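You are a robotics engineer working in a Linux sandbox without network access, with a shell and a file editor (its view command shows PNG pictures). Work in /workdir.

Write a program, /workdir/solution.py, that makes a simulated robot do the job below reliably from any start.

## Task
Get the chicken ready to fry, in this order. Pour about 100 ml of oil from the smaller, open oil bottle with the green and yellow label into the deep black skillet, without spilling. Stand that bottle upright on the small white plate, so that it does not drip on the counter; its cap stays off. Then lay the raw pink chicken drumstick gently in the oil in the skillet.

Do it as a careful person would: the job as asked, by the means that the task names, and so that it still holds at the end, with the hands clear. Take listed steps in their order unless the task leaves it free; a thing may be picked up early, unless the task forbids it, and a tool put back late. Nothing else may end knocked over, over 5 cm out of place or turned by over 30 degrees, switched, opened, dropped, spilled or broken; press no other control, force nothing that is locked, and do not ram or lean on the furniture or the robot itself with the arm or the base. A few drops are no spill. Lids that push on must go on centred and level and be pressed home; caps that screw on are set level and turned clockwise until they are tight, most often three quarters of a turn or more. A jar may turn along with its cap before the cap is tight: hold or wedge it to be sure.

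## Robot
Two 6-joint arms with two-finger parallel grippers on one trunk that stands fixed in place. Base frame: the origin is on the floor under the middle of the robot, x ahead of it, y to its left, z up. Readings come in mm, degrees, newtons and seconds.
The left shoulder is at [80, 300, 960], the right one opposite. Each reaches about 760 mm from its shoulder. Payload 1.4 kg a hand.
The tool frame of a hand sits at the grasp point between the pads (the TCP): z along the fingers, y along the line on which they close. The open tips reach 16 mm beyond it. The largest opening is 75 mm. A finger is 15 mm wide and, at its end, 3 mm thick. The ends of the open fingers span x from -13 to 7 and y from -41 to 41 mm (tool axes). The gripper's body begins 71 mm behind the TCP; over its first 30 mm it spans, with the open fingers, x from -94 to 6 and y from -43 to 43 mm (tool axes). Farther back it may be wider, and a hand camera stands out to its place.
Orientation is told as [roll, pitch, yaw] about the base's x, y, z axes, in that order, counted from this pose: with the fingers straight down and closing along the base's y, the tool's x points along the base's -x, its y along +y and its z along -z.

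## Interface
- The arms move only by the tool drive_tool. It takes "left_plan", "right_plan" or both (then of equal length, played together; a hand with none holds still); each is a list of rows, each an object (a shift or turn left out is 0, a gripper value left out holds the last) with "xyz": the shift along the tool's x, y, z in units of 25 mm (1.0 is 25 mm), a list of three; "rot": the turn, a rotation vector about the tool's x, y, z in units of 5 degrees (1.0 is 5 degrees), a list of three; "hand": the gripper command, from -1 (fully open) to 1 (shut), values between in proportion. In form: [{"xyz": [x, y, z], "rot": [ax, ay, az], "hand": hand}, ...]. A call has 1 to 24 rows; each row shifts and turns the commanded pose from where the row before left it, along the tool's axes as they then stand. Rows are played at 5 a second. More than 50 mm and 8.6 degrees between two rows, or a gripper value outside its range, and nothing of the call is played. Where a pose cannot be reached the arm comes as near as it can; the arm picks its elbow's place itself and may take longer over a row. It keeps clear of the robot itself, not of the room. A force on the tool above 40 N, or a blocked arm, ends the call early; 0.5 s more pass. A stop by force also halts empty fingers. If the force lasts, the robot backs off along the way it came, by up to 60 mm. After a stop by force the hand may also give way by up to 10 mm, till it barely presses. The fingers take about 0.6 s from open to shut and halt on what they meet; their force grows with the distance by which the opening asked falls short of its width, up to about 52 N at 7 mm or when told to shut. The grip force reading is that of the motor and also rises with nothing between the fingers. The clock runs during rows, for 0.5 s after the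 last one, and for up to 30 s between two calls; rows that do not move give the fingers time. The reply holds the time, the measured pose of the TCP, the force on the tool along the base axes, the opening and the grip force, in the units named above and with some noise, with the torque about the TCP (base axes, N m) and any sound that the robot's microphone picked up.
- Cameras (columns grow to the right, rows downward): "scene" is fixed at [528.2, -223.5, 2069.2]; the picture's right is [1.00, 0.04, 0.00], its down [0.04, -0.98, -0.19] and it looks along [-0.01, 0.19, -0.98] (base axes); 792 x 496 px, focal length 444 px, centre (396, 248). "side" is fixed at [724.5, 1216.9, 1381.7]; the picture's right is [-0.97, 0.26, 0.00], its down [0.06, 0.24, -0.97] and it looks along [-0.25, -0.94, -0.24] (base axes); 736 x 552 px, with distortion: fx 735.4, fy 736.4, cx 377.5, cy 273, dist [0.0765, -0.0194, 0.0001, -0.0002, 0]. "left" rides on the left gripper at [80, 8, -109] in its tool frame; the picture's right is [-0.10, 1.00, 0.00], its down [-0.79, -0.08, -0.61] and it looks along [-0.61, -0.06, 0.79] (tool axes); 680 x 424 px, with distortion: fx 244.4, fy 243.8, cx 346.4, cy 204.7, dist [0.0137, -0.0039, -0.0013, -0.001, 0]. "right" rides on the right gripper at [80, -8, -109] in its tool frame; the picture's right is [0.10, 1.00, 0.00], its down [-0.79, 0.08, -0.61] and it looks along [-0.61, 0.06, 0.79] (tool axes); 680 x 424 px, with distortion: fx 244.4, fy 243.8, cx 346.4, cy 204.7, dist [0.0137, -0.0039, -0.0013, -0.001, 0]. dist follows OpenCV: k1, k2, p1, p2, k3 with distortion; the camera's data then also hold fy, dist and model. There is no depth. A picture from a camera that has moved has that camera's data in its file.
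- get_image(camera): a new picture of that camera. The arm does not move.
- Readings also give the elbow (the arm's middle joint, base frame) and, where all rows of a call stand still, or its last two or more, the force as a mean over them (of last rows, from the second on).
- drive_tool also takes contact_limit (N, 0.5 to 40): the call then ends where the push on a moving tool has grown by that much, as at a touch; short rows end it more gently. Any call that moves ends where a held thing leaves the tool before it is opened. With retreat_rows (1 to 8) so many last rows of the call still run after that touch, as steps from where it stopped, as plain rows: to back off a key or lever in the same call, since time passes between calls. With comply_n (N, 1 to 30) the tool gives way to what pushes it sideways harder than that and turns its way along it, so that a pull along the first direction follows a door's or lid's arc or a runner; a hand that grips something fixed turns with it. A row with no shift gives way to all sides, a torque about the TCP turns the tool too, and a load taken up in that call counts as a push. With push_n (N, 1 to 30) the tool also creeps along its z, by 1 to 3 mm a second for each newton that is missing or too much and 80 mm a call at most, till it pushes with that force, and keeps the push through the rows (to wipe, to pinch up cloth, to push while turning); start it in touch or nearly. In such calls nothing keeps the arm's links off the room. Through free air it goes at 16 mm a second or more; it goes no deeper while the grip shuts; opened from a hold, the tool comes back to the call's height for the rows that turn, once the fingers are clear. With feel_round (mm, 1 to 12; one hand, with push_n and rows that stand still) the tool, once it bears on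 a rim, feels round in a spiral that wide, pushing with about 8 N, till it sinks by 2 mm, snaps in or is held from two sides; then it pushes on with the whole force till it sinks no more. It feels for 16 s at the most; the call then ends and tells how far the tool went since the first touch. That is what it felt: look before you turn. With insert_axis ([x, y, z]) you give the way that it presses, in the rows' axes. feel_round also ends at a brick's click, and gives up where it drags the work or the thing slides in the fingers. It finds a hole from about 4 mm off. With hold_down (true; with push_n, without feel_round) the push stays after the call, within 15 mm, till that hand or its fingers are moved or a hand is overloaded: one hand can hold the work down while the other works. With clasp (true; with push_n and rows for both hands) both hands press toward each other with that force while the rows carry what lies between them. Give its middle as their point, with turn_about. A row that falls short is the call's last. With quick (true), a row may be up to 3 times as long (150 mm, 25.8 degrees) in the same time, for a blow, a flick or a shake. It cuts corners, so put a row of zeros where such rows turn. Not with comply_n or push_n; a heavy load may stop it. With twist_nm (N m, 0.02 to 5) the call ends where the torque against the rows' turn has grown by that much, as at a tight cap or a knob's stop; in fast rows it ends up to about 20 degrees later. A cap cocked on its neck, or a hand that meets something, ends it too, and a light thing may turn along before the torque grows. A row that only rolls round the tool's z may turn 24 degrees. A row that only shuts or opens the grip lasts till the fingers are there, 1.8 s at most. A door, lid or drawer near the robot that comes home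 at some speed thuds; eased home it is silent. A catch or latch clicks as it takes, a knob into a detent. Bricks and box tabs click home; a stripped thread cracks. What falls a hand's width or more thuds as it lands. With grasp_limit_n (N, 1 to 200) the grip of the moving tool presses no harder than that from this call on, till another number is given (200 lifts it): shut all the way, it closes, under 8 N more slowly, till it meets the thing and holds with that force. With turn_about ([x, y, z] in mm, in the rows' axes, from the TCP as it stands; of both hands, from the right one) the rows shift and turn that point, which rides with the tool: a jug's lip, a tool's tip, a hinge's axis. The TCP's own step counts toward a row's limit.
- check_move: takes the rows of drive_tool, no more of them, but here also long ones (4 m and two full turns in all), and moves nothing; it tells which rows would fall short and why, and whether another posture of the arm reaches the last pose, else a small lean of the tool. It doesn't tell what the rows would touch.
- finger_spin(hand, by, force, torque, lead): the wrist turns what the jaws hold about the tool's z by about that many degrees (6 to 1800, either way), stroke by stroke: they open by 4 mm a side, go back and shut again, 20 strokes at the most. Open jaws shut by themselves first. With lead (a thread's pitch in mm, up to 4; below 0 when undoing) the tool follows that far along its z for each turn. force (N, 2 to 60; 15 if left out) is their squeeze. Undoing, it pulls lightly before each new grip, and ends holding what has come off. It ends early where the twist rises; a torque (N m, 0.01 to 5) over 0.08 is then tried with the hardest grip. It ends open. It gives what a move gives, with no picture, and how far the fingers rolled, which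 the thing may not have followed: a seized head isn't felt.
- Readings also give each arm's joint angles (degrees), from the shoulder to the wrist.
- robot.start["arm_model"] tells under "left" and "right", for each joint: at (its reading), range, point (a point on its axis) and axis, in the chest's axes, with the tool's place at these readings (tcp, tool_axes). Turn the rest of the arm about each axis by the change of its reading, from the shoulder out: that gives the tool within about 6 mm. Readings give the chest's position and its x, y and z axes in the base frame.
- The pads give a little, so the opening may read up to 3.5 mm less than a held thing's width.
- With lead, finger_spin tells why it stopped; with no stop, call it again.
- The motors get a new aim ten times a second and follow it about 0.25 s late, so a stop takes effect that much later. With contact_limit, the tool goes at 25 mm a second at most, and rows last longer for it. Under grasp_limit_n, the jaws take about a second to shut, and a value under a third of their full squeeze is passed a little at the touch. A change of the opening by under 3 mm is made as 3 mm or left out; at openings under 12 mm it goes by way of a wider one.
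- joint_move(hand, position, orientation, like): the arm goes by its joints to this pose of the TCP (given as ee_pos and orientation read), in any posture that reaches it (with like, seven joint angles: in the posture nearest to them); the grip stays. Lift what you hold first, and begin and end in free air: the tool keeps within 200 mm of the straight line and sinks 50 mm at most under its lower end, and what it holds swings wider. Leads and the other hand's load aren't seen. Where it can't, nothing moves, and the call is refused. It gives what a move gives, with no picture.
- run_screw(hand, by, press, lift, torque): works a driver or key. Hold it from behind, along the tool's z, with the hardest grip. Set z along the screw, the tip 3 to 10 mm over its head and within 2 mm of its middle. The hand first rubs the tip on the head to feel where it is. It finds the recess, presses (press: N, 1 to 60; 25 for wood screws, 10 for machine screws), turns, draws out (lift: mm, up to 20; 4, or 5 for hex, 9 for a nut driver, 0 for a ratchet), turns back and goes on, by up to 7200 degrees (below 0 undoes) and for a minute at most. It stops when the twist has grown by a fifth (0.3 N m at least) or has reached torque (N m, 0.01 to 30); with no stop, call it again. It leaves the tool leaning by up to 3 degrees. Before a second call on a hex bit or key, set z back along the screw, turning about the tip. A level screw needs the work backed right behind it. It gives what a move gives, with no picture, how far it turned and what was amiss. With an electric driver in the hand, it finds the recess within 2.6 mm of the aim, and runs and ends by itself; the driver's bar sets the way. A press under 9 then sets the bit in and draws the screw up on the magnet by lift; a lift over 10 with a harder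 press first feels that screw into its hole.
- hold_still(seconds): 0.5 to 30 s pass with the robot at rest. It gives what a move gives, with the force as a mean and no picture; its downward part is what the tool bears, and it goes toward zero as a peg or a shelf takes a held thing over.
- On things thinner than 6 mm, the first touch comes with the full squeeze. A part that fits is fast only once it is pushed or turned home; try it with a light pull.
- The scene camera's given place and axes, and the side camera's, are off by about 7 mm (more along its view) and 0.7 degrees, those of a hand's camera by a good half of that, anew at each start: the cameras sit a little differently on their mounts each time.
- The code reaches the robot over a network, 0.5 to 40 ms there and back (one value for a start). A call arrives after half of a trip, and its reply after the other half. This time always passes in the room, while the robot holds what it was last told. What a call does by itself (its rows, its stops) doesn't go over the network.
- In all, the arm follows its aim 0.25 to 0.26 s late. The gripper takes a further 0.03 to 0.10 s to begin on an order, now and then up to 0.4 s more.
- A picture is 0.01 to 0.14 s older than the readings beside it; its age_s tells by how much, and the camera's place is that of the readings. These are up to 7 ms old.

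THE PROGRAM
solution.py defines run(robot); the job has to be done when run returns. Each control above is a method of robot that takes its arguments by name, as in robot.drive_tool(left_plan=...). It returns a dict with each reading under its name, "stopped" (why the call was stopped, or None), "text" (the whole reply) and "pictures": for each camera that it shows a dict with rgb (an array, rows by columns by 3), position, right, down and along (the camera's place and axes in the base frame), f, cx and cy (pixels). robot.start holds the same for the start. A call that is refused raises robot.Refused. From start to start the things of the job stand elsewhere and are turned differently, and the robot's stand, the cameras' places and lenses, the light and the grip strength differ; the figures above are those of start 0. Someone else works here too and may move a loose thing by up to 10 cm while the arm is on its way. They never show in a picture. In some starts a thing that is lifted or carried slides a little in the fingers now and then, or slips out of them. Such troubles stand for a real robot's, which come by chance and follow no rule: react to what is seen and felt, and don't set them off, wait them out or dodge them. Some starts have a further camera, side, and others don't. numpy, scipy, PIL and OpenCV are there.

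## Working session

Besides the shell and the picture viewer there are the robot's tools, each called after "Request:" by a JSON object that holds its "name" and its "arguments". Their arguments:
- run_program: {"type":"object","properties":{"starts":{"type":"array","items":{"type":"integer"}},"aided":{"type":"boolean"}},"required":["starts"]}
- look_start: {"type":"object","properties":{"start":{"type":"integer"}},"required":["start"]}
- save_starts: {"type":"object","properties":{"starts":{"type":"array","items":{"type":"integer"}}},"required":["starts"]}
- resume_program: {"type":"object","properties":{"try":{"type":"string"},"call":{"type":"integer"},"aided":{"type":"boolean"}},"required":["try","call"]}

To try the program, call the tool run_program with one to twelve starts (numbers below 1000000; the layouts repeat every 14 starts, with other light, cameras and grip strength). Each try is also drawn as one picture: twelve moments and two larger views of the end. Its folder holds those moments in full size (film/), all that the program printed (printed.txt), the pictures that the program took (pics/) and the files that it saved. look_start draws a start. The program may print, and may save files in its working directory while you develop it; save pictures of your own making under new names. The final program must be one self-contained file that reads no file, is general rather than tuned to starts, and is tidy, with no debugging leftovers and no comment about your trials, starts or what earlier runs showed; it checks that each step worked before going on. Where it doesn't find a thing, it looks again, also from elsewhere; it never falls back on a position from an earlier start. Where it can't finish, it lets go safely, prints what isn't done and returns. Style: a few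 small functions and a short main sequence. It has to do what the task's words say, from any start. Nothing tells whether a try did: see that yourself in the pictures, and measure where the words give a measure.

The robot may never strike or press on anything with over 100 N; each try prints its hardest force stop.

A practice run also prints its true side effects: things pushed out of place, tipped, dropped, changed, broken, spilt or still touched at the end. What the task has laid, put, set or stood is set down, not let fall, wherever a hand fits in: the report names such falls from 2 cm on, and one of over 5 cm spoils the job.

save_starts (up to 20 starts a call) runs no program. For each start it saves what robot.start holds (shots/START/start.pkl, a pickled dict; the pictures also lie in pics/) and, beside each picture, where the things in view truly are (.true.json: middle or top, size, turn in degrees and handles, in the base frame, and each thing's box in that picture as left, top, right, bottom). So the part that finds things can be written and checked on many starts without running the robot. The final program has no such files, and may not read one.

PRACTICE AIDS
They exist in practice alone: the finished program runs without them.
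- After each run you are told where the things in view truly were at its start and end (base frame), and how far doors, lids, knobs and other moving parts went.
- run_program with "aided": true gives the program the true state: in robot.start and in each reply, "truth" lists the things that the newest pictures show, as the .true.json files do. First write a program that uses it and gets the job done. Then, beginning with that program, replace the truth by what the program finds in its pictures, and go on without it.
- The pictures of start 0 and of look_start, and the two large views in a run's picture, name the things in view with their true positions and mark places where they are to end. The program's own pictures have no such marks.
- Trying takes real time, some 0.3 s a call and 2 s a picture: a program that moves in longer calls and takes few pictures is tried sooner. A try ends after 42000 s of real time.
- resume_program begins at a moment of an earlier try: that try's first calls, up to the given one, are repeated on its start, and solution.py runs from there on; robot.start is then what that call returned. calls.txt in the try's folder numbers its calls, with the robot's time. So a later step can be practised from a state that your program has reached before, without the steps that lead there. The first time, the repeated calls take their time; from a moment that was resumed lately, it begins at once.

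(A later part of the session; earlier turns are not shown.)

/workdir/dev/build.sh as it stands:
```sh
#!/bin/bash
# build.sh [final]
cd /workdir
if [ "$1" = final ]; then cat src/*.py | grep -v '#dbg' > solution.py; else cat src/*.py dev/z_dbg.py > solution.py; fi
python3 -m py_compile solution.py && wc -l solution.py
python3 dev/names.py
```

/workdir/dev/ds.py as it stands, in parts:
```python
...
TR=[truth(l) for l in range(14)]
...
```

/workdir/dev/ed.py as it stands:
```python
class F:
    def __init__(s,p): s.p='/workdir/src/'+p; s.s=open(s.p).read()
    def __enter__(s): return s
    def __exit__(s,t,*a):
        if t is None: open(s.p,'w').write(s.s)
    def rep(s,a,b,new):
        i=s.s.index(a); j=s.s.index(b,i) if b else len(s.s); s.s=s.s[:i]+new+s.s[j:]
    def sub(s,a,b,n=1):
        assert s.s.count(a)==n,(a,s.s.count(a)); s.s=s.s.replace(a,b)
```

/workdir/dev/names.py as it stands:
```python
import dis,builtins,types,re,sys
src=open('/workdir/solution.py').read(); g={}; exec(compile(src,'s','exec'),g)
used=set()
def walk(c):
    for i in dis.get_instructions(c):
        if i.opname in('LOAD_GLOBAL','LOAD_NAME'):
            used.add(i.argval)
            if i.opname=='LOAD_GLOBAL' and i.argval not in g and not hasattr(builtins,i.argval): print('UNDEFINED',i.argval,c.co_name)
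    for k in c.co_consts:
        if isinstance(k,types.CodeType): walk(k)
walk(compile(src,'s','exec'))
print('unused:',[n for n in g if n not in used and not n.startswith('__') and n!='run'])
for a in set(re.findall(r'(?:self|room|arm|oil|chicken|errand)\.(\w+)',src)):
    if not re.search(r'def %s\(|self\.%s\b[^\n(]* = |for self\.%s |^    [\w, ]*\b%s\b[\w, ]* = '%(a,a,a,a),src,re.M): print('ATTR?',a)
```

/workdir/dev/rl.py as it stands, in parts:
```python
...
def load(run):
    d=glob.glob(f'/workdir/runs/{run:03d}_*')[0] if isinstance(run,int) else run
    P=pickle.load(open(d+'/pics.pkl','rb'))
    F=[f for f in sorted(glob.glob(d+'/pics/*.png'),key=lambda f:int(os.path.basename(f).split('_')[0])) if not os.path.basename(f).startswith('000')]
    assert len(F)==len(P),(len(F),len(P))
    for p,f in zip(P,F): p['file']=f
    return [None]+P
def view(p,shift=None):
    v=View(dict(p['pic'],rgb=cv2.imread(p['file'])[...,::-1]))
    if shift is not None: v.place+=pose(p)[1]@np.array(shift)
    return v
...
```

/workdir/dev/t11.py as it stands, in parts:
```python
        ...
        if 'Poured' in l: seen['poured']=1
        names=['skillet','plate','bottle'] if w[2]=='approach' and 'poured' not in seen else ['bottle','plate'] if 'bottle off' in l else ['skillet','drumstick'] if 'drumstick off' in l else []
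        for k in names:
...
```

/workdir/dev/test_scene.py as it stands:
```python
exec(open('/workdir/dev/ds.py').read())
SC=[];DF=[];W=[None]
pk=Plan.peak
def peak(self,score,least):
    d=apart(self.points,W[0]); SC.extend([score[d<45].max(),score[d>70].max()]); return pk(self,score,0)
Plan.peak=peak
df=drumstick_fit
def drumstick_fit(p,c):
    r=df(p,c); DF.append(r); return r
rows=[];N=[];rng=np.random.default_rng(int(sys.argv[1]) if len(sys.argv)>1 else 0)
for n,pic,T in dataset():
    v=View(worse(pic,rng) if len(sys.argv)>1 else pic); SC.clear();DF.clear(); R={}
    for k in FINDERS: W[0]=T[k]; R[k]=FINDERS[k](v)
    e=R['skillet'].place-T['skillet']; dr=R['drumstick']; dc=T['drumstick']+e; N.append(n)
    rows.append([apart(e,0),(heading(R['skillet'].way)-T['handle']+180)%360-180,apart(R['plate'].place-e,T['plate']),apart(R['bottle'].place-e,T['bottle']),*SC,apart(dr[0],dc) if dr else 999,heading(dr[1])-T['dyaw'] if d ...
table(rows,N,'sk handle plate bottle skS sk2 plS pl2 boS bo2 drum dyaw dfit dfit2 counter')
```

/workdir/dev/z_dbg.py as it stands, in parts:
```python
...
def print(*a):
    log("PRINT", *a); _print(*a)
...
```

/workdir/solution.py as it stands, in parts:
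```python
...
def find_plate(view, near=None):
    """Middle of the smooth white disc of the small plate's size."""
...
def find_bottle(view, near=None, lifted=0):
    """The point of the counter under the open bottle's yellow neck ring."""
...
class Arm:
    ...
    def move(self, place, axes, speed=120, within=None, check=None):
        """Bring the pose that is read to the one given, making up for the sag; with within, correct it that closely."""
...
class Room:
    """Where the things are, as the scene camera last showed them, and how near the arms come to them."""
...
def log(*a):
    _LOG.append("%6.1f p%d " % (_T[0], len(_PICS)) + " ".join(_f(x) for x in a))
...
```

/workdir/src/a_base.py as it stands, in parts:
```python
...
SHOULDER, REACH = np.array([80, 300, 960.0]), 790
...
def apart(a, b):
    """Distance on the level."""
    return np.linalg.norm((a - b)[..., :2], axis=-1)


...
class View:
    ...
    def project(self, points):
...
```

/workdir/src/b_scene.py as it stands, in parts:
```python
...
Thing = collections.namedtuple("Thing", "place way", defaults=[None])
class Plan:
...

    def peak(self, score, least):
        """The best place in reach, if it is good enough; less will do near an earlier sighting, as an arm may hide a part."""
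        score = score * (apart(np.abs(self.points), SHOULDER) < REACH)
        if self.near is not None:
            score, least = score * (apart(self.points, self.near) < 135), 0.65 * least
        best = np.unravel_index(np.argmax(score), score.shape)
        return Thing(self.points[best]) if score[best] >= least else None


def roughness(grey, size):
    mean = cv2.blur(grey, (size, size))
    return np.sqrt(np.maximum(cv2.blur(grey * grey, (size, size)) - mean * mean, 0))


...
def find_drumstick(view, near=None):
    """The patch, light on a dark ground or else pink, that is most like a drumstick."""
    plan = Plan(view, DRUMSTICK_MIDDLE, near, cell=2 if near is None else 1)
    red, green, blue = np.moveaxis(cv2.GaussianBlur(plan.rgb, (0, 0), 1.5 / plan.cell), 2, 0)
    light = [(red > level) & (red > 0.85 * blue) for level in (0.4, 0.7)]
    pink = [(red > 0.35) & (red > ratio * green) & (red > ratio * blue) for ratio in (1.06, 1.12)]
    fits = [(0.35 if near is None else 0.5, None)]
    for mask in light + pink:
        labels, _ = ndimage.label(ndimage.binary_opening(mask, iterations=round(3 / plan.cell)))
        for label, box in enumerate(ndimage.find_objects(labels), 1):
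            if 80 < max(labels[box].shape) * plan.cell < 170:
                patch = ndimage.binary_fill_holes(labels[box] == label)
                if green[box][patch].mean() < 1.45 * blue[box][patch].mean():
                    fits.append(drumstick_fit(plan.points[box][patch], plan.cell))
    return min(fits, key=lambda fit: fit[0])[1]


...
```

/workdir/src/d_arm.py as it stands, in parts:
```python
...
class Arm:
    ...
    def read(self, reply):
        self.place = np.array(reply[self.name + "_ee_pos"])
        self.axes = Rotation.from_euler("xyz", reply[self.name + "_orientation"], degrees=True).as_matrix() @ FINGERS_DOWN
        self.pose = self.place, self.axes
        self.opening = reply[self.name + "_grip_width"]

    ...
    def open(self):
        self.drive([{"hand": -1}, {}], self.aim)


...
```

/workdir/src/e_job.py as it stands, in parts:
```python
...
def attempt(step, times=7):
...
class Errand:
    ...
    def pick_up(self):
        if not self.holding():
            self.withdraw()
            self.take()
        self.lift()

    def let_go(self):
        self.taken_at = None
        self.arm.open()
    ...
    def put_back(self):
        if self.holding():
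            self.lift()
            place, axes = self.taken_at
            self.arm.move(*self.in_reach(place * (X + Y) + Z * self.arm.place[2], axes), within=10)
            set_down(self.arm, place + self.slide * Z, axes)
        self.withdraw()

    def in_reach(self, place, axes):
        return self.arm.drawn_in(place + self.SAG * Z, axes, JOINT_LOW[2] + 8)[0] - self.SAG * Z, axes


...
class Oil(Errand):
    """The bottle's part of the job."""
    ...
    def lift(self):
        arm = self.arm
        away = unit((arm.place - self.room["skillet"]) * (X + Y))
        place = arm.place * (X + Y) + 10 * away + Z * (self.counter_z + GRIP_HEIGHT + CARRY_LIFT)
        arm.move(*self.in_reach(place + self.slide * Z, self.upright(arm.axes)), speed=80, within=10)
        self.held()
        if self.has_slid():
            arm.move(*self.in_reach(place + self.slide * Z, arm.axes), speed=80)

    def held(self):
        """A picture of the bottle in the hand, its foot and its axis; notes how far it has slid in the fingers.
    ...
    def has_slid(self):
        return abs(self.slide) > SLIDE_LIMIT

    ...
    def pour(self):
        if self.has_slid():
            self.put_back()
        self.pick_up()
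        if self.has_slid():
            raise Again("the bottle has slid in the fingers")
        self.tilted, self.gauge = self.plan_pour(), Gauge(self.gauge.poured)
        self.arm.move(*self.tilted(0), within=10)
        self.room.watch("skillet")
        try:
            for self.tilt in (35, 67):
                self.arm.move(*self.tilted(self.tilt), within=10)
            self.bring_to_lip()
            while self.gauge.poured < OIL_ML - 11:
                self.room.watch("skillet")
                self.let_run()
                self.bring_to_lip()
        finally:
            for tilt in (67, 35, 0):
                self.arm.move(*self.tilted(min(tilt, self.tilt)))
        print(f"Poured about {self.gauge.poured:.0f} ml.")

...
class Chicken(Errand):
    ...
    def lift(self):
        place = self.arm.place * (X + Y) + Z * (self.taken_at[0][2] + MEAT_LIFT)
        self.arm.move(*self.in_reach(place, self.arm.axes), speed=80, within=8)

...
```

```bash
cd /workdir && head -3 runs/021_start0/log.txt; sed -i "s/w\[2\]=='approach'/w[2] in('approach','course','side_grip','grip')/" dev/t11.py; sed -i "s/seen={}$/seen={k:FINDERS[k](view(P[1])).place for k in FINDERS}/" dev/t11.py; time OMP_NUM_THREADS=1 python3 dev/t11.py
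```

```text
  16.5 p1 grip_on_the_bottle right (0 0) 53.3
  19.8 p2 watch bottle [-1.0 0.5 0.0]
  19.8 p2 watch skillet [0.0 0.0 0.0]
watch bottle 76
own     med 1.12 low 0.71(10/2) 0.71(13/2) 0.71(12/3) 0.71(12/2) high 1.12(112/15) 1.12(112/16) 5.10(2/12) 5.10(2/13)
rival   med 0.06 low 0.05(5/3) 0.05(5/4) 0.05(5/2) 0.05(13/2) high 0.17(102/4) 0.17(102/3) 0.18(113/3) 0.19(113/2)
watch skillet 351
own     med 0.00 low 0.00(0/2) 0.00(0/3) 0.00(112/72) 0.00(0/14) high 3.54(10/14) 5.00(100/15) 5.59(117/34) 5.59(109/47)
rival   med 0.26 low 0.11(112/29) 0.12(110/15) 0.13(109/3) 0.13(109/2) high 0.37(107/40) 0.38(101/37) 0.38(7/39) 0.39(100/37)
watch plate 136
own     med 0.00 low 0.00(0/40) 0.00(0/41) 0.00(0/42) 0.00(0/43) high 3.54(12/36) 3.54(104/47) 5.00(100/40) 5.00(5/34)
rival   med 0.07 low 0.05(125/54) 0.05(105/44) 0.05(113/44) 0.05(110/38) high 0.11(109/35) 0.11(104/46) 0.12(106/42) 0.12(100/38)
bottle on plate 24
own     med 0.77 low 0.66(113/49) 0.70(112/65) 0.70(9/43) 0.71(102/45) high 0.80(7/46) 0.81(6/41) 0.81(105/48) 0.83(10/45)
rival   med 0.19 low 0.11(111/50) 0.12(125/59) 0.16(102/45) 0.17(117/41) high 0.20(104/51) 0.20(10/45) 0.21(110/42) 0.23(13/48)
plate on plate 24
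own     med 0.68 low 0.41(112/65) 0.56(109/39) 0.59(9/43) 0.60(100/45) high 0.87(2/49) 0.87(111/50) 0.87(125/59) 0.87(110/42)
rival   med 0.09 low 0.06(109/39) 0.06(9/43) 0.07(5/40) 0.07(111/50) high 0.11(6/41) 0.11(10/45) 0.12(0/48) 0.15(112/65)
skillet 73
own     med 0.78 low 0.62(106/1) 0.63(106/61) 0.63(13/58) 0.66(112/74) high 0.88(9/52) 0.88(104/60) 0.88(9/44) 0.88(104/52)
rival   med 0.29 low 0.23(114/65) 0.24(114/1) 0.24(108/1) 0.24(12/40) high 0.35(105/57) 0.35(111/60) 0.35(111/1) 0.35(111/51)
drum 28
own     med 0.13 low 0.08(113/50) 0.10(107/48) 0.10(109/40) 0.11(100/46) high 0.15(13/49) 0.15(106/47) 0.17(105/49) 0.19(6/42)
rival   med 0.68 low 0.39(2/50) 0.47(6/42) 0.48(117/42) 0.48(10/46) high 0.88(102/46) 0.90(114/51) 0.90(114/57) 0.93(100/46)
watch drum 63
own     med 0.17 low 0.00(109/43) 0.00(101/48) 0.00(100/49) 0.00(109/44) high 8.63(113/53) 8.97(104/55) 10.47(110/54) 17.22(110/46)
rival   med 0.62 low 0.24(102/49) 0.33(107/50) 0.33(105/51) 0.38(106/56) high 0.92(106/55) 1.04(12/42) 1.06(12/44) 1.07(12/43)
drum in pan 24
own     med 0.11 low 0.08(13/58) 0.09(105/57) 0.09(2/58) 0.10(111/60) high 0.16(109/49) 0.16(117/50) 0.16(125/69) 0.16(112/74)
rival   med 0.68 low 0.40(2/58) 0.48(117/50) 0.48(107/56) 0.49(6/50) high 0.81(13/58) 0.88(114/65) 0.89(105/57) 0.91(100/54)
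plate 21
own     med 0.67 low 0.40(112/14) 0.41(112/1) 0.51(108/7) 0.51(108/1) high 0.87(125/15) 0.87(125/1) 0.87(110/1) 0.88(111/1)
rival   med 0.08 low 0.05(107/1) 0.06(117/1) 0.07(109/1) 0.07(105/1) high 0.11(108/7) 0.12(106/1) 0.13(112/1) 0.14(112/14)
bottle 21
own     med 0.84 low 0.78(113/1) 0.80(106/1) 0.82(112/14) 0.82(112/1) high 0.86(125/1) 0.86(104/1) 0.87(105/1) 0.87(111/1)
rival   med 0.18 low 0.06(125/1) 0.07(111/1) 0.07(125/15) 0.17(109/1) high 0.20(106/1) 0.20(112/14) 0.21(110/1) 0.22(112/1)
real	1m24.043s
user	1m20.270s
sys	0m4.096s
```

```bash
cd /workdir && grep -h "watch drumstick" runs/024_start110/log.txt runs/022_start102/log.txt; cat > dev/t8.py <<'EOF'
exec(open('/workdir/dev/rl.py').read())
DF=[]; df=drumstick_fit
def drumstick_fit(p,c):
    r=df(p,c); DF.append((r,p)); return r
ims=[]
for d,i in (('024_start110',46),('024_start110',54),('022_start102',49),('024_start107',50),('024_start104',55)):
    P=load('/workdir/runs/'+d); t=find_drumstick(view(P[1])); v=view(P[i]); DF.clear(); find_drumstick(v,t.place)
    print(d,i,[('%.2f'%r[0],round(apart(r[1].place,t.place))) for r,p in DF if r[0]<.6])
    u=v.project(t.place+23*Z).astype(int); im=cv2.copyMakeBorder(cv2.imread(P[i]['file']),50,50,50,50,0)
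    ims.append(cv2.resize(im[u[1]:u[1]+100,u[0]:u[0]+100],None,fx=3,fy=3))
cv2.imwrite('/tmp/m.png',np.hstack(ims))
EOF
python3 dev/t8.py
```

```text
 128.2 p45 watch drumstick [-0.1 0.2 0.0]
 129.6 p46 watch drumstick [12.3 -12.1 0.0]
 131.1 p47 watch drumstick None
 158.4 p52 watch drumstick [0.0 0.1 0.0]
 159.9 p53 watch drumstick [4.8 -5.6 0.0]
 161.5 p54 watch drumstick [9.7 -4.7 0.0]
 136.9 p48 watch drumstick [0.1 0.2 0.0]
 138.4 p49 watch drumstick [0.3 0.2 0.0]
024_start110 46 [('0.48', 17), ('0.53', 18)]
024_start110 54 [('0.53', 10), ('0.45', 8)]
022_start102 49 [('0.33', 1), ('0.24', 327), ('0.11', 0), ('0.25', 324), ('0.31', 325)]
024_start107 50 [('0.17', 1), ('0.41', 353), ('0.10', 0), ('0.55', 249), ('0.33', 351), ('0.19', 1), ('0.59', 282), ('0.37', 353)]
024_start104 55 [('0.45', 8), ('0.44', 9), ('0.48', 9)]
```

View /tmp/m.png

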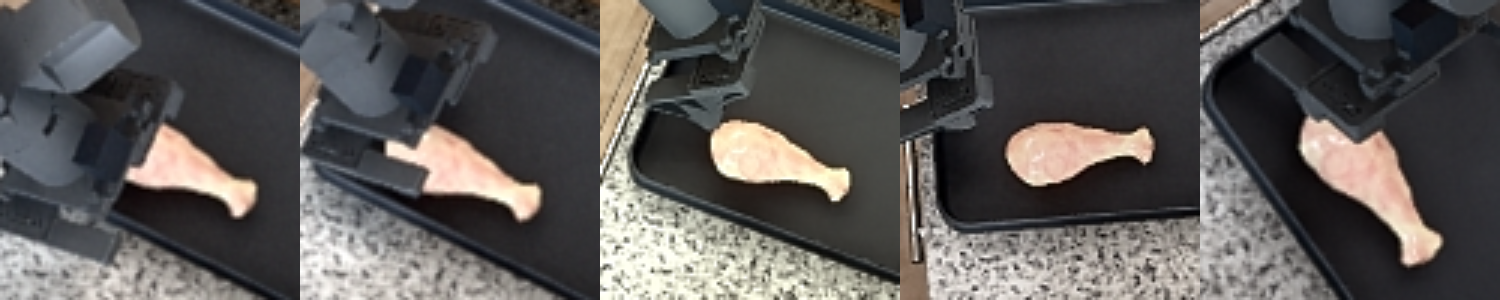

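```bash
cd /workdir && PYTHONPATH=dev python3 - <<'EOF'
from ed import F
with F('b_scene.py') as f:
    f.rep('    def peak(self, score, least):','def roughness(','''    def possible(self, points):
        """Whether these points are within reach, and near the earlier sighting if there is one."""
        return (apart(np.abs(points), SHOULDER) < REACH) & (self.near is None or apart(points, self.near) < 135)

    def peak(self, score, least):
        """The best place, if it is good enough; less will do near an earlier sighting, as an arm may hide a part."""
        score = score * self.possible(self.points)
        best = np.unravel_index(np.argmax(score), score.shape)
        return Thing(self.points[best]) if score[best] >= least * (1 if self.near is None else 0.7) else None


''')
    f.sub('''    fits = [(0.35 if near is None else 0.5, None)]
''','''    fits = [(0.35, None)]
''')
    f.sub('''            if 80 < max(labels[box].shape) * plan.cell < 170:
''','''            if 80 < max(labels[box].shape) * plan.cell < 170 and plan.possible(plan.points[box].mean(axis=(0, 1))):
''')
EOF
sed -n '/def possible/,/def counter_colour/p' src/b_scene.py; dev/build.sh; export OMP_NUM_THREADS=1; sed -i 's/d=apart(self.points,W\[0\]);/score=score*self.possible(self.points); d=apart(self.points,W[0]);/' dev/test_scene.py; python3 dev/test_scene.py; python3 dev/test_scene.py 1;  python3 dev/t11.py | grep -A2 "watch drum"
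```

```text
    def possible(self, points):
        """Whether these points are within reach, and near the earlier sighting if there is one."""
        return (apart(np.abs(points), SHOULDER) < REACH) & (self.near is None or apart(points, self.near) < 135)

    def peak(self, score, least):
        """The best place, if it is good enough; less will do near an earlier sighting, as an arm may hide a part."""
        score = score * self.possible(self.points)
        best = np.unravel_index(np.argmax(score), score.shape)
        return Thing(self.points[best]) if score[best] >= least * (1 if self.near is None else 0.7) else None


def roughness(grey, size):
    mean = cv2.blur(grey, (size, size))
    return np.sqrt(np.maximum(cv2.blur(grey * grey, (size, size)) - mean * mean, 0))


def counter_colour(view):
1141 solution.py
unused: []
sk      med 10.43 low 1.12(19) 1.12(55) 1.12(232) 1.58(202) high 24.93(r2) 24.93(2) 26.88(213) 27.35(226)
handle  med 1.00 low -2.00(254) -1.00(30) -1.00(226) -1.00(44) high 3.00(246) 3.00(232) 3.00(27) 3.00(4)
plate   med 4.47 low 0.50(21) 1.12(10) 1.12(38) 1.12(r10) high 9.30(259) 10.59(25) 13.25(226) 13.71(254)
bottle  med 4.03 low 0.71(55) 0.71(34) 0.71(244) 0.71(222) high 10.30(259) 10.31(18) 13.07(254) 14.17(226)
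skS     med 0.78 low 0.44(11) 0.46(39) 0.55(249) 0.57(27) high 0.88(233) 0.88(r109) 0.88(205) 0.88(1)
sk2     med 0.28 low 0.18(67) 0.22(233) 0.23(68) 0.23(227) high 0.36(28) 0.36(245) 0.36(21) 0.38(20)
plS     med 0.77 low 0.19(208) 0.33(236) 0.36(96) 0.37(222) high 0.91(232) 0.91(31) 0.92(33) 0.93(8)
pl2     med 0.10 low 0.05(r107) 0.05(r109) 0.06(r9) 0.06(r111) high 0.16(13) 0.17(242) 0.18(237) 0.19(46)
boS     med 0.84 low 0.44(243) 0.53(6) 0.53(r6) 0.60(67) high 0.88(239) 0.88(r5) 0.88(241) 0.88(5)
bo2     med 0.19 low 0.01(209) 0.01(254) 0.02(r125) 0.04(223) high 0.23(13) 0.23(236) 0.24(r13) 0.24(r10)
drum    med 5.21 low 0.25(248) 0.66(32) 1.16(95) 1.39(28) high 13.19(4) 13.62(20) 16.58(204) 999.00(235)
dyaw    med 1.78 low -1.15(204) -0.86(201) -0.26(256) -0.14(20) high 4.24(207) 4.25(243) 5.23(249) 999.00(235)
dfit    med 0.13 low 0.09(205) 0.09(r113) 0.09(82) 0.10(230) high 0.19(r6) 0.22(226) 0.30(25) 0.74(235)
dfit2   med 0.68 low 0.36(237) 0.37(205) 0.38(2) 0.40(81) high 1.12(r100) 1.13(27) 1.26(216) 1.28(40)
counter med 178.75 low 142.66(219) 147.62(r111) 151.24(17) 154.44(1) high 204.55(r108) 207.48(r112) 211.72(228) 215.60(27)
sk      med 10.58 low 1.12(19) 1.12(55) 1.12(232) 1.58(202) high 24.93(r2) 24.93(2) 26.88(213) 29.47(226)
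handle  med 1.00 low -2.00(254) -1.00(30) -1.00(226) -1.00(44) high 3.00(246) 3.00(232) 3.00(27) 3.00(4)
plate   med 4.47 low 0.50(21) 1.12(10) 1.12(38) 1.12(211) high 10.59(25) 11.41(259) 13.71(254) 14.43(226)
bottle  med 4.03 low 0.71(55) 0.71(34) 0.71(244) 0.71(222) high 10.30(259) 10.31(18) 13.07(254) 15.60(226)
skS     med 0.78 low 0.44(11) 0.46(39) 0.46(27) 0.54(249) high 0.88(208) 0.88(r109) 0.88(1) 0.88(205)
sk2     med 0.28 low 0.19(67) 0.22(233) 0.23(68) 0.23(227) high 0.36(28) 0.36(245) 0.37(21) 0.39(20)
plS     med 0.77 low 0.17(208) 0.34(236) 0.35(222) 0.36(96) high 0.91(251) 0.91(31) 0.92(33) 0.92(8)
pl2     med 0.10 low 0.05(r9) 0.06(r109) 0.06(r107) 0.06(r111) high 0.16(13) 0.17(242) 0.18(237) 0.19(46)
boS     med 0.83 low 0.43(243) 0.47(6) 0.54(r6) 0.55(67) high 0.88(r5) 0.88(239) 0.88(241) 0.89(5)
bo2     med 0.18 low 0.01(254) 0.01(209) 0.02(r125) 0.04(223) high 0.23(13) 0.24(239) 0.24(r13) 0.24(54)
drum    med 5.38 low 0.26(248) 0.65(32) 1.09(95) 1.36(28) high 13.11(4) 13.72(20) 16.66(204) 999.00(235)
dyaw    med 1.80 low -1.22(204) -0.76(201) -0.37(256) -0.17(20) high 4.07(67) 4.26(243) 5.26(249) 999.00(235)
dfit    med 0.13 low 0.08(r113) 0.09(205) 0.10(82) 0.10(r109) high 0.21(226) 0.21(27) 0.30(25) 0.74(235)
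dfit2   med 0.66 low 0.35(237) 0.36(246) 0.36(2) 0.37(205) high 1.18(33) 1.19(r100) 1.26(4) 1.26(40)
counter med 166.34 low 121.69(226) 127.93(17) 128.83(36) 129.68(r100) high 203.16(4) 205.16(206) 205.51(53) 209.80(256)
watch drum 63
own     med 0.14 low 0.00(109/43) 0.00(101/48) 0.00(110/54) 0.00(110/46) high 4.47(107/51) 6.74(12/44) 7.30(110/53) 8.63(113/53)
rival   med 9.00 low 0.59(110/47) 0.89(7/55) 0.91(100/49) 1.00(125/63) high 9.00(111/54) 9.00(111/55) 9.00(112/68) 9.00(112/69)
```

```bash
cd /workdir && PYTHONPATH=dev python3 - <<'EOF'
from ed import F
with F('e_job.py') as f:
    f.sub('''            self.lift()
            place, axes = self.taken_at
            self.arm.move(*self.in_reach(place * (X + Y) + Z * self.arm.place[2], axes), within=10)
''','''            place, axes = self.taken_at
            if apart(place, self.arm.place) > 40:
                self.lift()
                self.arm.move(*self.in_reach(place * (X + Y) + Z * self.arm.place[2], axes), within=10)
''')
    f.sub('''        self.held()
        if self.has_slid():
            arm.move(*self.in_reach(place + self.slide * Z, arm.axes), speed=80)
''','''        self.held()
''')
    f.sub('''        self.pick_up()
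        room, arm = self.room, self.arm
''','''        self.pick_up()
        if self.has_slid():
            self.lift()
        room, arm = self.room, self.arm
''')
EOF
export OMP_NUM_THREADS=1; python3 dev/mock.py 0 28 slide 2>&1 | grep -v Warn
cat > dev/grip_tail.py <<'EOF'

def _run(robot):
    room = Room(robot)
    Oil.FORCE = 32
    oil = Oil(room)
    attempt(oil.pick_up)
    print("slide %.0f opening %.1f" % (oil.slide, oil.arm.opening))
    attempt(oil.put_back)
EOF
dev/build.sh && cat dev/grip_tail.py >> solution.py
```

```text
{'slide early': '14/14', 'slide late': '14/14'}
1142 solution.py
unused: []
```

Request:
{"name": "run_program", "arguments": {"starts": [100,108,112,114,125,102], "aided": true}}

```text
start 100: the program ran to its end; ended at 55 s after 38 calls; force stops 0; side effects: none; picture: runs/028_start100/film.png
truly, at the start (base frame, mm): oil bottle middle [565.0, -179.0, 1031.0], turned 0.0 degrees; deep skillet middle [570.0, 61.0, 962.0], turned -176.0 degrees; side plate middle [535.0, -362.0, 925.0], turned -153.0 degrees; chicken drumstick middle [532.0, 287.0, 938.0], turned 0.0 degrees; chicken tray middle [550.0, 330.0, 929.0], turned 90.0 degrees; biscuit middle [448.0, 535.0, 931.0]; right pan cupboard drawer middle [587.0, 320.0, 783.0], slid to 0.0 (shut 0.0, open 360.0); right baking cupboard drawer middle [587.0, -458.0, 783.0], slid to 0.0 (shut 0.0, open 360.0); biscuit middle [567.0, 531.0, 931.0]; biscuit middle [448.0, 630.0, 931.0]; left baking cupboard drawer middle [587.0, -83.0, 783.0], slid to 0.0 (shut 0.0, open 360.0); biscuit middle [564.0, 628.0, 931.0]; baking sheet middle [512.0, 678.0, 926.0], turned -1.0 degrees
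truly, at the end (base frame, mm): oil bottle middle [551.0, -185.0, 1031.0], turned -5.0 degrees; deep skillet middle [570.0, 61.0, 962.0], turned -176.0 degrees; side plate middle [535.0, -362.0, 925.0], turned -153.0 degrees; chicken drumstick middle [532.0, 287.0, 938.0], turned 0.0 degrees; biscuit middle [448.0, 535.0, 931.0]; chicken tray middle [550.0, 330.0, 929.0], turned 90.0 degrees; biscuit middle [448.0, 630.0, 931.0]; biscuit middle [567.0, 531.0, 931.0]
truly, parts that move: right pan cupboard drawer slides from 0 (shut) to 360 (open) mm: 0 at the start, 0 to 0 on the way, 0 at the end; right baking cupboard drawer slides from 0 (shut) to 360 (open) mm: 0 at the start, 0 to 0 on the way, 0 at the end; left baking cupboard drawer slides from 0 (shut) to 360 (open) mm: 0 at the start, 0 to 0 on the way, 0 at the end
slide 46 opening 61.2

start 108: the program ran to its end; ended at 54 s after 36 calls; force stops 0; side effects: none; picture: runs/028_start108/film.png
truly, at the start (base frame, mm): oil bottle middle [437.0, -154.0, 1031.0], turned 78.0 degrees; deep skillet middle [691.0, 39.0, 962.0], turned 0.0 degrees; side plate middle [495.0, -352.0, 925.0], turned -2.0 degrees; chicken drumstick middle [532.0, 337.0, 938.0], turned 0.0 degrees; chicken tray middle [550.0, 380.0, 929.0], turned 90.0 degrees; right pan cupboard drawer middle [587.0, 370.0, 783.0], slid to 0.0 (shut 0.0, open 360.0); biscuit middle [448.0, 585.0, 931.0]; right baking cupboard drawer middle [587.0, -408.0, 783.0], slid to 0.0 (shut 0.0, open 360.0); left baking cupboard drawer middle [587.0, -33.0, 783.0], slid to 0.0 (shut 0.0, open 360.0); biscuit middle [567.0, 581.0, 931.0]; biscuit middle [448.0, 680.0, 931.0]
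truly, at the end (base frame, mm): oil bottle middle [436.0, -154.0, 1031.0], turned 73.0 degrees; deep skillet middle [691.0, 39.0, 962.0], turned 0.0 degrees; side plate middle [495.0, -352.0, 925.0], turned -2.0 degrees; chicken drumstick middle [532.0, 337.0, 938.0], turned 0.0 degrees; chicken tray middle [550.0, 380.0, 929.0], turned 90.0 degrees; biscuit middle [448.0, 585.0, 931.0]; biscuit middle [567.0, 581.0, 931.0]; biscuit middle [448.0, 680.0, 931.0]; lid middle [550.0, -650.0, 991.0], turned 0.0 degrees
truly, parts that move: right pan cupboard drawer slides from 0 (shut) to 360 (open) mm: 0 at the start, 0 to 0 on the way, 0 at the end; right baking cupboard drawer slides from 0 (shut) to 360 (open) mm: 0 at the start, 0 to 0 on the way, 0 at the end; left baking cupboard drawer slides from 0 (shut) to 360 (open) mm: 0 at the start, 0 to 0 on the way, 0 at the end
slide -1 opening 63.8

start 112: the program ran to its end; ended at 57 s after 37 calls; force stops 0; side effects: none; picture: runs/028_start112/film.png
truly, at the start (base frame, mm): oil bottle middle [492.0, -184.0, 1031.0], turned -31.0 degrees; deep skillet middle [691.0, 39.0, 962.0], turned 0.0 degrees; side plate middle [514.0, -379.0, 925.0], turned 104.0 degrees; chicken drumstick middle [532.0, 337.0, 938.0], turned 0.0 degrees; chicken tray middle [550.0, 380.0, 929.0], turned 90.0 degrees; right pan cupboard drawer middle [587.0, 370.0, 783.0], slid to 0.0 (shut 0.0, open 360.0); right baking cupboard drawer middle [587.0, -408.0, 783.0], slid to 0.0 (shut 0.0, open 360.0); biscuit middle [448.0, 585.0, 931.0]; biscuit middle [567.0, 581.0, 931.0]; left baking cupboard drawer middle [587.0, -33.0, 783.0], slid to 0.0 (shut 0.0, open 360.0); biscuit middle [448.0, 680.0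, 931.0]; sour cream tub middle [550.0, -650.0, 954.0], turned 0.0 degrees
truly, at the end (base frame, mm): oil bottle middle [492.0, -186.0, 1031.0], turned -31.0 degrees; deep skillet middle [691.0, 39.0, 962.0], turned 0.0 degrees; side plate middle [514.0, -379.0, 925.0], turned 104.0 degrees; chicken drumstick middle [532.0, 337.0, 938.0], turned 0.0 degrees; chicken tray middle [550.0, 380.0, 929.0], turned 90.0 degrees; biscuit middle [448.0, 585.0, 931.0]; lid middle [550.0, -650.0, 991.0], turned 0.0 degrees; biscuit middle [567.0, 581.0, 931.0]; biscuit middle [448.0, 680.0, 931.0]
truly, parts that move: right pan cupboard drawer slides from 0 (shut) to 360 (open) mm: 0 at the start, 0 to 0 on the way, 0 at the end; right baking cupboard drawer slides from 0 (shut) to 360 (open) mm: 0 at the start, 0 to 0 on the way, 0 at the end; left baking cupboard drawer slides from 0 (shut) to 360 (open) mm: 0 at the start, 0 to 0 on the way, 0 at the end
slide 2 opening 62.0

start 114: the program ran to its end; ended at 54 s after 36 calls; force stops 0; side effects: none; picture: runs/028_start114/film.png
truly, at the start (base frame, mm): oil bottle middle [565.0, -179.0, 1031.0], turned 0.0 degrees; deep skillet middle [570.0, 61.0, 962.0], turned -176.0 degrees; side plate middle [535.0, -362.0, 925.0], turned -153.0 degrees; chicken drumstick middle [532.0, 287.0, 938.0], turned 0.0 degrees; chicken tray middle [550.0, 330.0, 929.0], turned 90.0 degrees; biscuit middle [448.0, 535.0, 931.0]; right pan cupboard drawer middle [587.0, 320.0, 783.0], slid to 0.0 (shut 0.0, open 360.0); right baking cupboard drawer middle [587.0, -458.0, 783.0], slid to 0.0 (shut 0.0, open 360.0); biscuit middle [567.0, 531.0, 931.0]; biscuit middle [448.0, 630.0, 931.0]; left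 baking cupboard drawer middle [587.0, -83.0, 783.0], slid to 0.0 (shut 0.0, open 360.0); biscuit middle [564.0, 628.0, 931.0]; baking sheet middle [512.0, 678.0, 926.0], turned -1.0 degrees
truly, at the end (base frame, mm): oil bottle middle [565.0, -180.0, 1031.0], turned -1.0 degrees; deep skillet middle [570.0, 61.0, 962.0], turned -176.0 degrees; side plate middle [535.0, -362.0, 925.0], turned -153.0 degrees; chicken drumstick middle [532.0, 287.0, 938.0], turned 0.0 degrees; biscuit middle [448.0, 535.0, 931.0]; chicken tray middle [550.0, 330.0, 929.0], turned 90.0 degrees; biscuit middle [448.0, 630.0, 931.0]; biscuit middle [567.0, 531.0, 931.0]
truly, parts that move: right pan cupboard drawer slides from 0 (shut) to 360 (open) mm: 0 at the start, 0 to 0 on the way, 0 at the end; right baking cupboard drawer slides from 0 (shut) to 360 (open) mm: 0 at the start, 0 to 0 on the way, 0 at the end; left baking cupboard drawer slides from 0 (shut) to 360 (open) mm: 0 at the start, 0 to 0 on the way, 0 at the end
slide 3 opening 62.7

start 125: the program ran to its end; ended at 64 s after 45 calls; force stops 0; side effects: none; picture: runs/028_start125/film.png
truly, at the start (base frame, mm): oil bottle middle [704.0, -155.0, 1031.0], turned 8.0 degrees; deep skillet middle [741.0, 39.0, 962.0], turned 0.0 degrees; side plate middle [580.0, -352.0, 925.0], turned 140.0 degrees; chicken drumstick middle [582.0, 337.0, 938.0], turned 0.0 degrees; chicken tray middle [600.0, 380.0, 929.0], turned 90.0 degrees; biscuit middle [498.0, 585.0, 931.0]; right pan cupboard drawer middle [637.0, 370.0, 783.0], slid to 0.0 (shut 0.0, open 360.0); right baking cupboard drawer middle [637.0, -408.0, 783.0], slid to 0.0 (shut 0.0, open 360.0); biscuit middle [617.0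, 581.0, 931.0]; biscuit middle [498.0, 680.0, 931.0]; left baking cupboard drawer middle [637.0, -33.0, 783.0], slid to 0.0 (shut 0.0, open 360.0)
truly, at the end (base frame, mm): oil bottle middle [707.0, -157.0, 1031.0], turned 7.0 degrees; deep skillet middle [741.0, 39.0, 962.0], turned 0.0 degrees; side plate middle [580.0, -352.0, 925.0], turned 140.0 degrees; chicken drumstick middle [582.0, 337.0, 938.0], turned 0.0 degrees; biscuit middle [498.0, 585.0, 931.0]; chicken tray middle [600.0, 380.0, 929.0], turned 90.0 degrees
truly, parts that move: right pan cupboard drawer slides from 0 (shut) to 360 (open) mm: 0 at the start, 0 to 0 on the way, 0 at the end; right baking cupboard drawer slides from 0 (shut) to 360 (open) mm: 0 at the start, 0 to 0 on the way, 0 at the end; left baking cupboard drawer slides from 0 (shut) to 360 (open) mm: 0 at the start, 0 to 0 on the way, 0 at the end
slide -2 opening 64.1

start 102: the program ran to its end; ended at 61 s after 40 calls; force stops 0; side effects: none; picture: runs/028_start102/film.png
truly, at the start (base frame, mm): oil bottle middle [672.0, -153.0, 1031.0], turned -18.0 degrees; deep skillet middle [691.0, 39.0, 962.0], turned 0.0 degrees; side plate middle [530.0, -381.0, 925.0], turned 142.0 degrees; chicken drumstick middle [532.0, 337.0, 938.0], turned 0.0 degrees; chicken tray middle [550.0, 380.0, 929.0], turned 90.0 degrees; right pan cupboard drawer middle [587.0, 370.0, 783.0], slid to 0.0 (shut 0.0, open 360.0); right baking cupboard drawer middle [587.0, -408.0, 783.0], slid to 0.0 (shut 0.0, open 360.0); biscuit middle [448.0, 585.0, 931.0]; biscuit middle [567.0, 581.0, 931.0]; left baking cupboard drawer middle [587.0, -33.0, 783.0], slid to 0.0 (shut 0.0, open 360.0); biscuit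 middle [448.0, 680.0, 931.0]; sour cream tub middle [550.0, -650.0, 954.0], turned 0.0 degrees; lid middle [550.0, -650.0, 991.0], turned 0.0 degrees
truly, at the end (base frame, mm): oil bottle middle [672.0, -154.0, 1031.0], turned -23.0 degrees; deep skillet middle [691.0, 39.0, 962.0], turned 0.0 degrees; side plate middle [530.0, -381.0, 925.0], turned 142.0 degrees; chicken drumstick middle [532.0, 337.0, 938.0], turned 0.0 degrees; chicken tray middle [550.0, 380.0, 929.0], turned 90.0 degrees; biscuit middle [448.0, 585.0, 931.0]; lid middle [550.0, -650.0, 991.0], turned 0.0 degrees; biscuit middle [567.0, 581.0, 931.0]; biscuit middle [448.0, 680.0, 931.0]; sour cream tub middle [550.0, -650.0, 954.0], turned 0.0 degrees
truly, parts that move: right pan cupboard drawer slides from 0 (shut) to 360 (open) mm: 0 at the start, 0 to 0 on the way, 0 at the end; right baking cupboard drawer slides from 0 (shut) to 360 (open) mm: 0 at the start, 0 to 0 on the way, 0 at the end; left baking cupboard drawer slides from 0 (shut) to 360 (open) mm: 0 at the start, 0 to 0 on the way, 0 at the end
slide 3 opening 64.5
```

```bash
cd /workdir && dev/build.sh final; grep -v "fill\|met \|watch" runs/024_start107/log.txt | awk '!/held/ || NR<9 || NR>33' | cut -c1-140; cat > dev/t8.py <<'EOF'
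exec(open('/workdir/dev/ds.py').read())
import re
END={101:(519,-359),102:(528,-374),106:(528,-343),109:(705,146),113:(480,-404),114:(529,-354),117:(532,-254),125:(576,-350),100:(522,-360),104:(570,-300),105:(531,-390),107:(462,-311),110:(135,-653),111:(574,-353),112:(503,-378)}
rows=[]
for s,e in END.items():
    d=glob.glob(f'/workdir/runs/02[24]_start{s}')[0]; P=load(d); T=TR[s%14]; faces=[]
    for l in open(d+'/log.txt'):
        if 'Poured' in l: break
        if ' approach ' in l: faces=[]; i=int(l.split()[1][1:])
        if ' face ' in l: faces.append([np.array(x.split(),float) for x in re.findall(r'\[(.*?)\]',l)[:2]])
    v=view(P[i]); b=find_bottle(v).place; pl=find_plate(v).place; b0=find_bottle(view(P[1])).place
    err=np.array(e)-T['plate'][:2]
    print(s,'end',err,'plate err',(pl-T['plate'])[:2],'bottle err',(b0-T['bottle'])[:2],'shift',(faces[0][0]-b)[:2],'last-first',(faces[-1][0]-faces[0][0])[:2],'axis',faces[-1][1][:2])
    rows.append(np.r_[err,err+(faces[-1][0]-faces[0][0])[:2],err-(faces[0][0]-b)[:2]*.3])
rows=np.array(rows); print(rows.mean(0),rows.std(0))
EOF
python3 dev/t8.py
```

```text
1085 solution.py
unused: []
  10.5 p1 approach right (0 0) 40.9
  16.1 p5 camera 91.7 [4.0 -3.7 -3.0]
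  16.1 p5 face [512.0 -120.0 939.5] [-3.7 -7.4 99.7] [413.7 -157.6 1056.5] [4.0 -3.7 -3.0]
  18.7 p6 face [510.8 -124.5 937.4] [-2.4 -6.0 99.8] [453.6 -149.9 1050.4] [4.0 -3.7 -3.0]
  19.9 p7 face [510.4 -124.6 935.8] [-2.0 -5.7 99.8] [475.6 -145.4 1048.3] [4.0 -3.7 -3.0]
  24.3 p7 holding 67.0 [503.4 -130.1 1045.7]
  28.4 p8 held ([-0.9 -0.8 10.2] [-91.0 0.5 -41.5] 5.7) 66.2 [504.0 -140.6 1148.1]
  28.4 p8 pouring right (-1 0 0 170) 22.7
  83.2 p36 held ([-1.3 -1.1 9.5] [-90.6 0.8 -42.3] 89.0) 66.2 [460.8 164.0 1098.9]
  85.7 p37 held ([-1.5 -1.0 9.6] [-90.6 0.2 -42.3] 89.6) 66.2 [460.5 164.2 1099.7]
  91.8 p37 PRINT Poured about 99 ml.
  93.3 p37 holding 66.2 [457.1 161.6 1160.6]
  94.8 p37 holding 66.2 [457.1 161.7 1160.5]
  97.0 p38 held ([-1.4 -1.0 9.5] [-90.9 0.5 -41.7] 8.0) 66.2 [444.0 164.2 1159.2]
  97.0 p38 approach right (0 0) 61.3
 107.7 p45 held ([-1.1 -1.2 10.1] [-91.0 0.6 -41.5] 6.4) 66.2 [470.8 -311.8 1154.5]
 114.6 p45 down [-2.2 1.8 -3.3] [0.0 0.0 -4.0]
 115.8 p45 down [-0.1 1.4 -3.3] [0.0 0.0 -9.0]
 119.2 p46 face [463.2 -310.2 938.8] [-5.4 -4.5 99.7] [461.8 -314.3 1053.0] [4.0 -3.7 -3.0]
 127.4 p47 bottle off centre [-16.0 6.0 0.0]
 127.4 p48 drumstick off centre [-83.2 303.3 0.0]
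 127.4 p49 meat grip left (60 0 0)
 132.9 p52 camera 96.7 [-0.4 -6.4 3.0]
 132.9 p52 sight [-2.9 -22.1 4.4] 1.3
 135.8 p53 sight [0.4 -1.3 -4.1] 1.3
 135.8 p53 shift [-2.5 -28.9 0.0]
 145.1 p53 holding 45.2 [467.9 332.2 946.6]
 147.6 p53 laying ease 25.2
 152.0 p54 over [498.5 48.5 946.6]
 153.7 p55 holding 45.2 [496.8 53.8 1046.8]
 161.0 p55 down [-0.4 1.3 2.8] [0.0 -0.0 -4.0]
 172.6 p56 drumstick off centre [-52.9 17.0 0.0]
101 end [0. 4.] plate err [ 8.5 10.5] bottle err [7.5 7.5] shift [-5.1 -5.4] last-first [ 0.2 -2.6] axis [ 1.7 -0.4]
102 end [-2.  7.] plate err [2.5 3.5] bottle err [2.  2.5] shift [0.5 2.6] last-first [-0.7 -5.3] axis [-0.7 -1.6]
106 end [-4.  2.] plate err [  3.  -12.5] bottle err [  4.  -11.5] shift [-1.7 11.2] last-first [-4.1  4.6] axis [-0.4 -0.2]
109 end [0. 2.] plate err [2.5 8.5] bottle err [3.5 7. ] shift [-1.5 -5. ] last-first [-4.1  2.6] axis [-2.1 -3.6]
113 end [-2. -1.] plate err [0.5 5.5] bottle err [2.  3.5] shift [-1.7 -5.6] last-first [ 0.4 -3.7] axis [5.  2.9]
114 end [-6.  8.] plate err [-2.5  2. ] bottle err [1.  1.5] shift [0.7 3.2] last-first [-1.9 -3. ] axis [-5.7  0.9]
117 end [-4.  6.] plate err [-1.  -7.5] bottle err [-0.5 -4. ] shift [-0.7 15.5] last-first [-1.  -2.7] axis [-6.2 -3.6]
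125 end [-4.  2.] plate err [ 5.  -0.5] bottle err [6.  1.5] shift [-6.4 -1.8] last-first [ 1.7 -3.4] axis [3.9 4.1]
100 end [-13.   2.] plate err [  2.5 -23. ] bottle err [  4. -18.] shift [-2.2 21.1] last-first [-1.  -1.8] axis [-6.3  1.8]
104 end [-1.  3.] plate err [-6.   5.5] bottle err [-3.5  7. ] shift [ 7. -7.] last-first [-1.6 -0.6] axis [-3.2  2. ]
105 end [1. 1.] plate err [ 7.5 -4. ] bottle err [ 5. -5.] shift [-4.3  7.6] last-first [ 0.3 -3.2] axis [ 3.3 -1. ]
107 end [-17.  11.] plate err [-6.5 17. ] bottle err [-3.  14.5] shift [ 0.  -5.5] last-first [-1.6 -4.6] axis [-2.  -5.7]
110 end [ 7. -3.] plate err [-13.  -5.] bottle err [-11.5  -3.5] shift [ -2.2 -19.9] last-first [-0.6  2.1] axis [-0.5 11. ]
111 end [-6. -1.] plate err [-2.5  2. ] bottle err [-3.   4.5] shift [ 4.4 -8. ] last-first [ 0.2 -5.4] axis [5.3 5.1]
112 end [-11.   1.] plate err [ -9.  -13.5] bottle err [ -8.5 -11.5] shift [ 4.7 18.1] last-first [-1.3 -3.8] axis [ 4.8 -3. ]
[-4.1  2.9 -5.1  0.9 -4.   2.5] [5.8 3.6 6.1 3.8 6.1 4.4]
```

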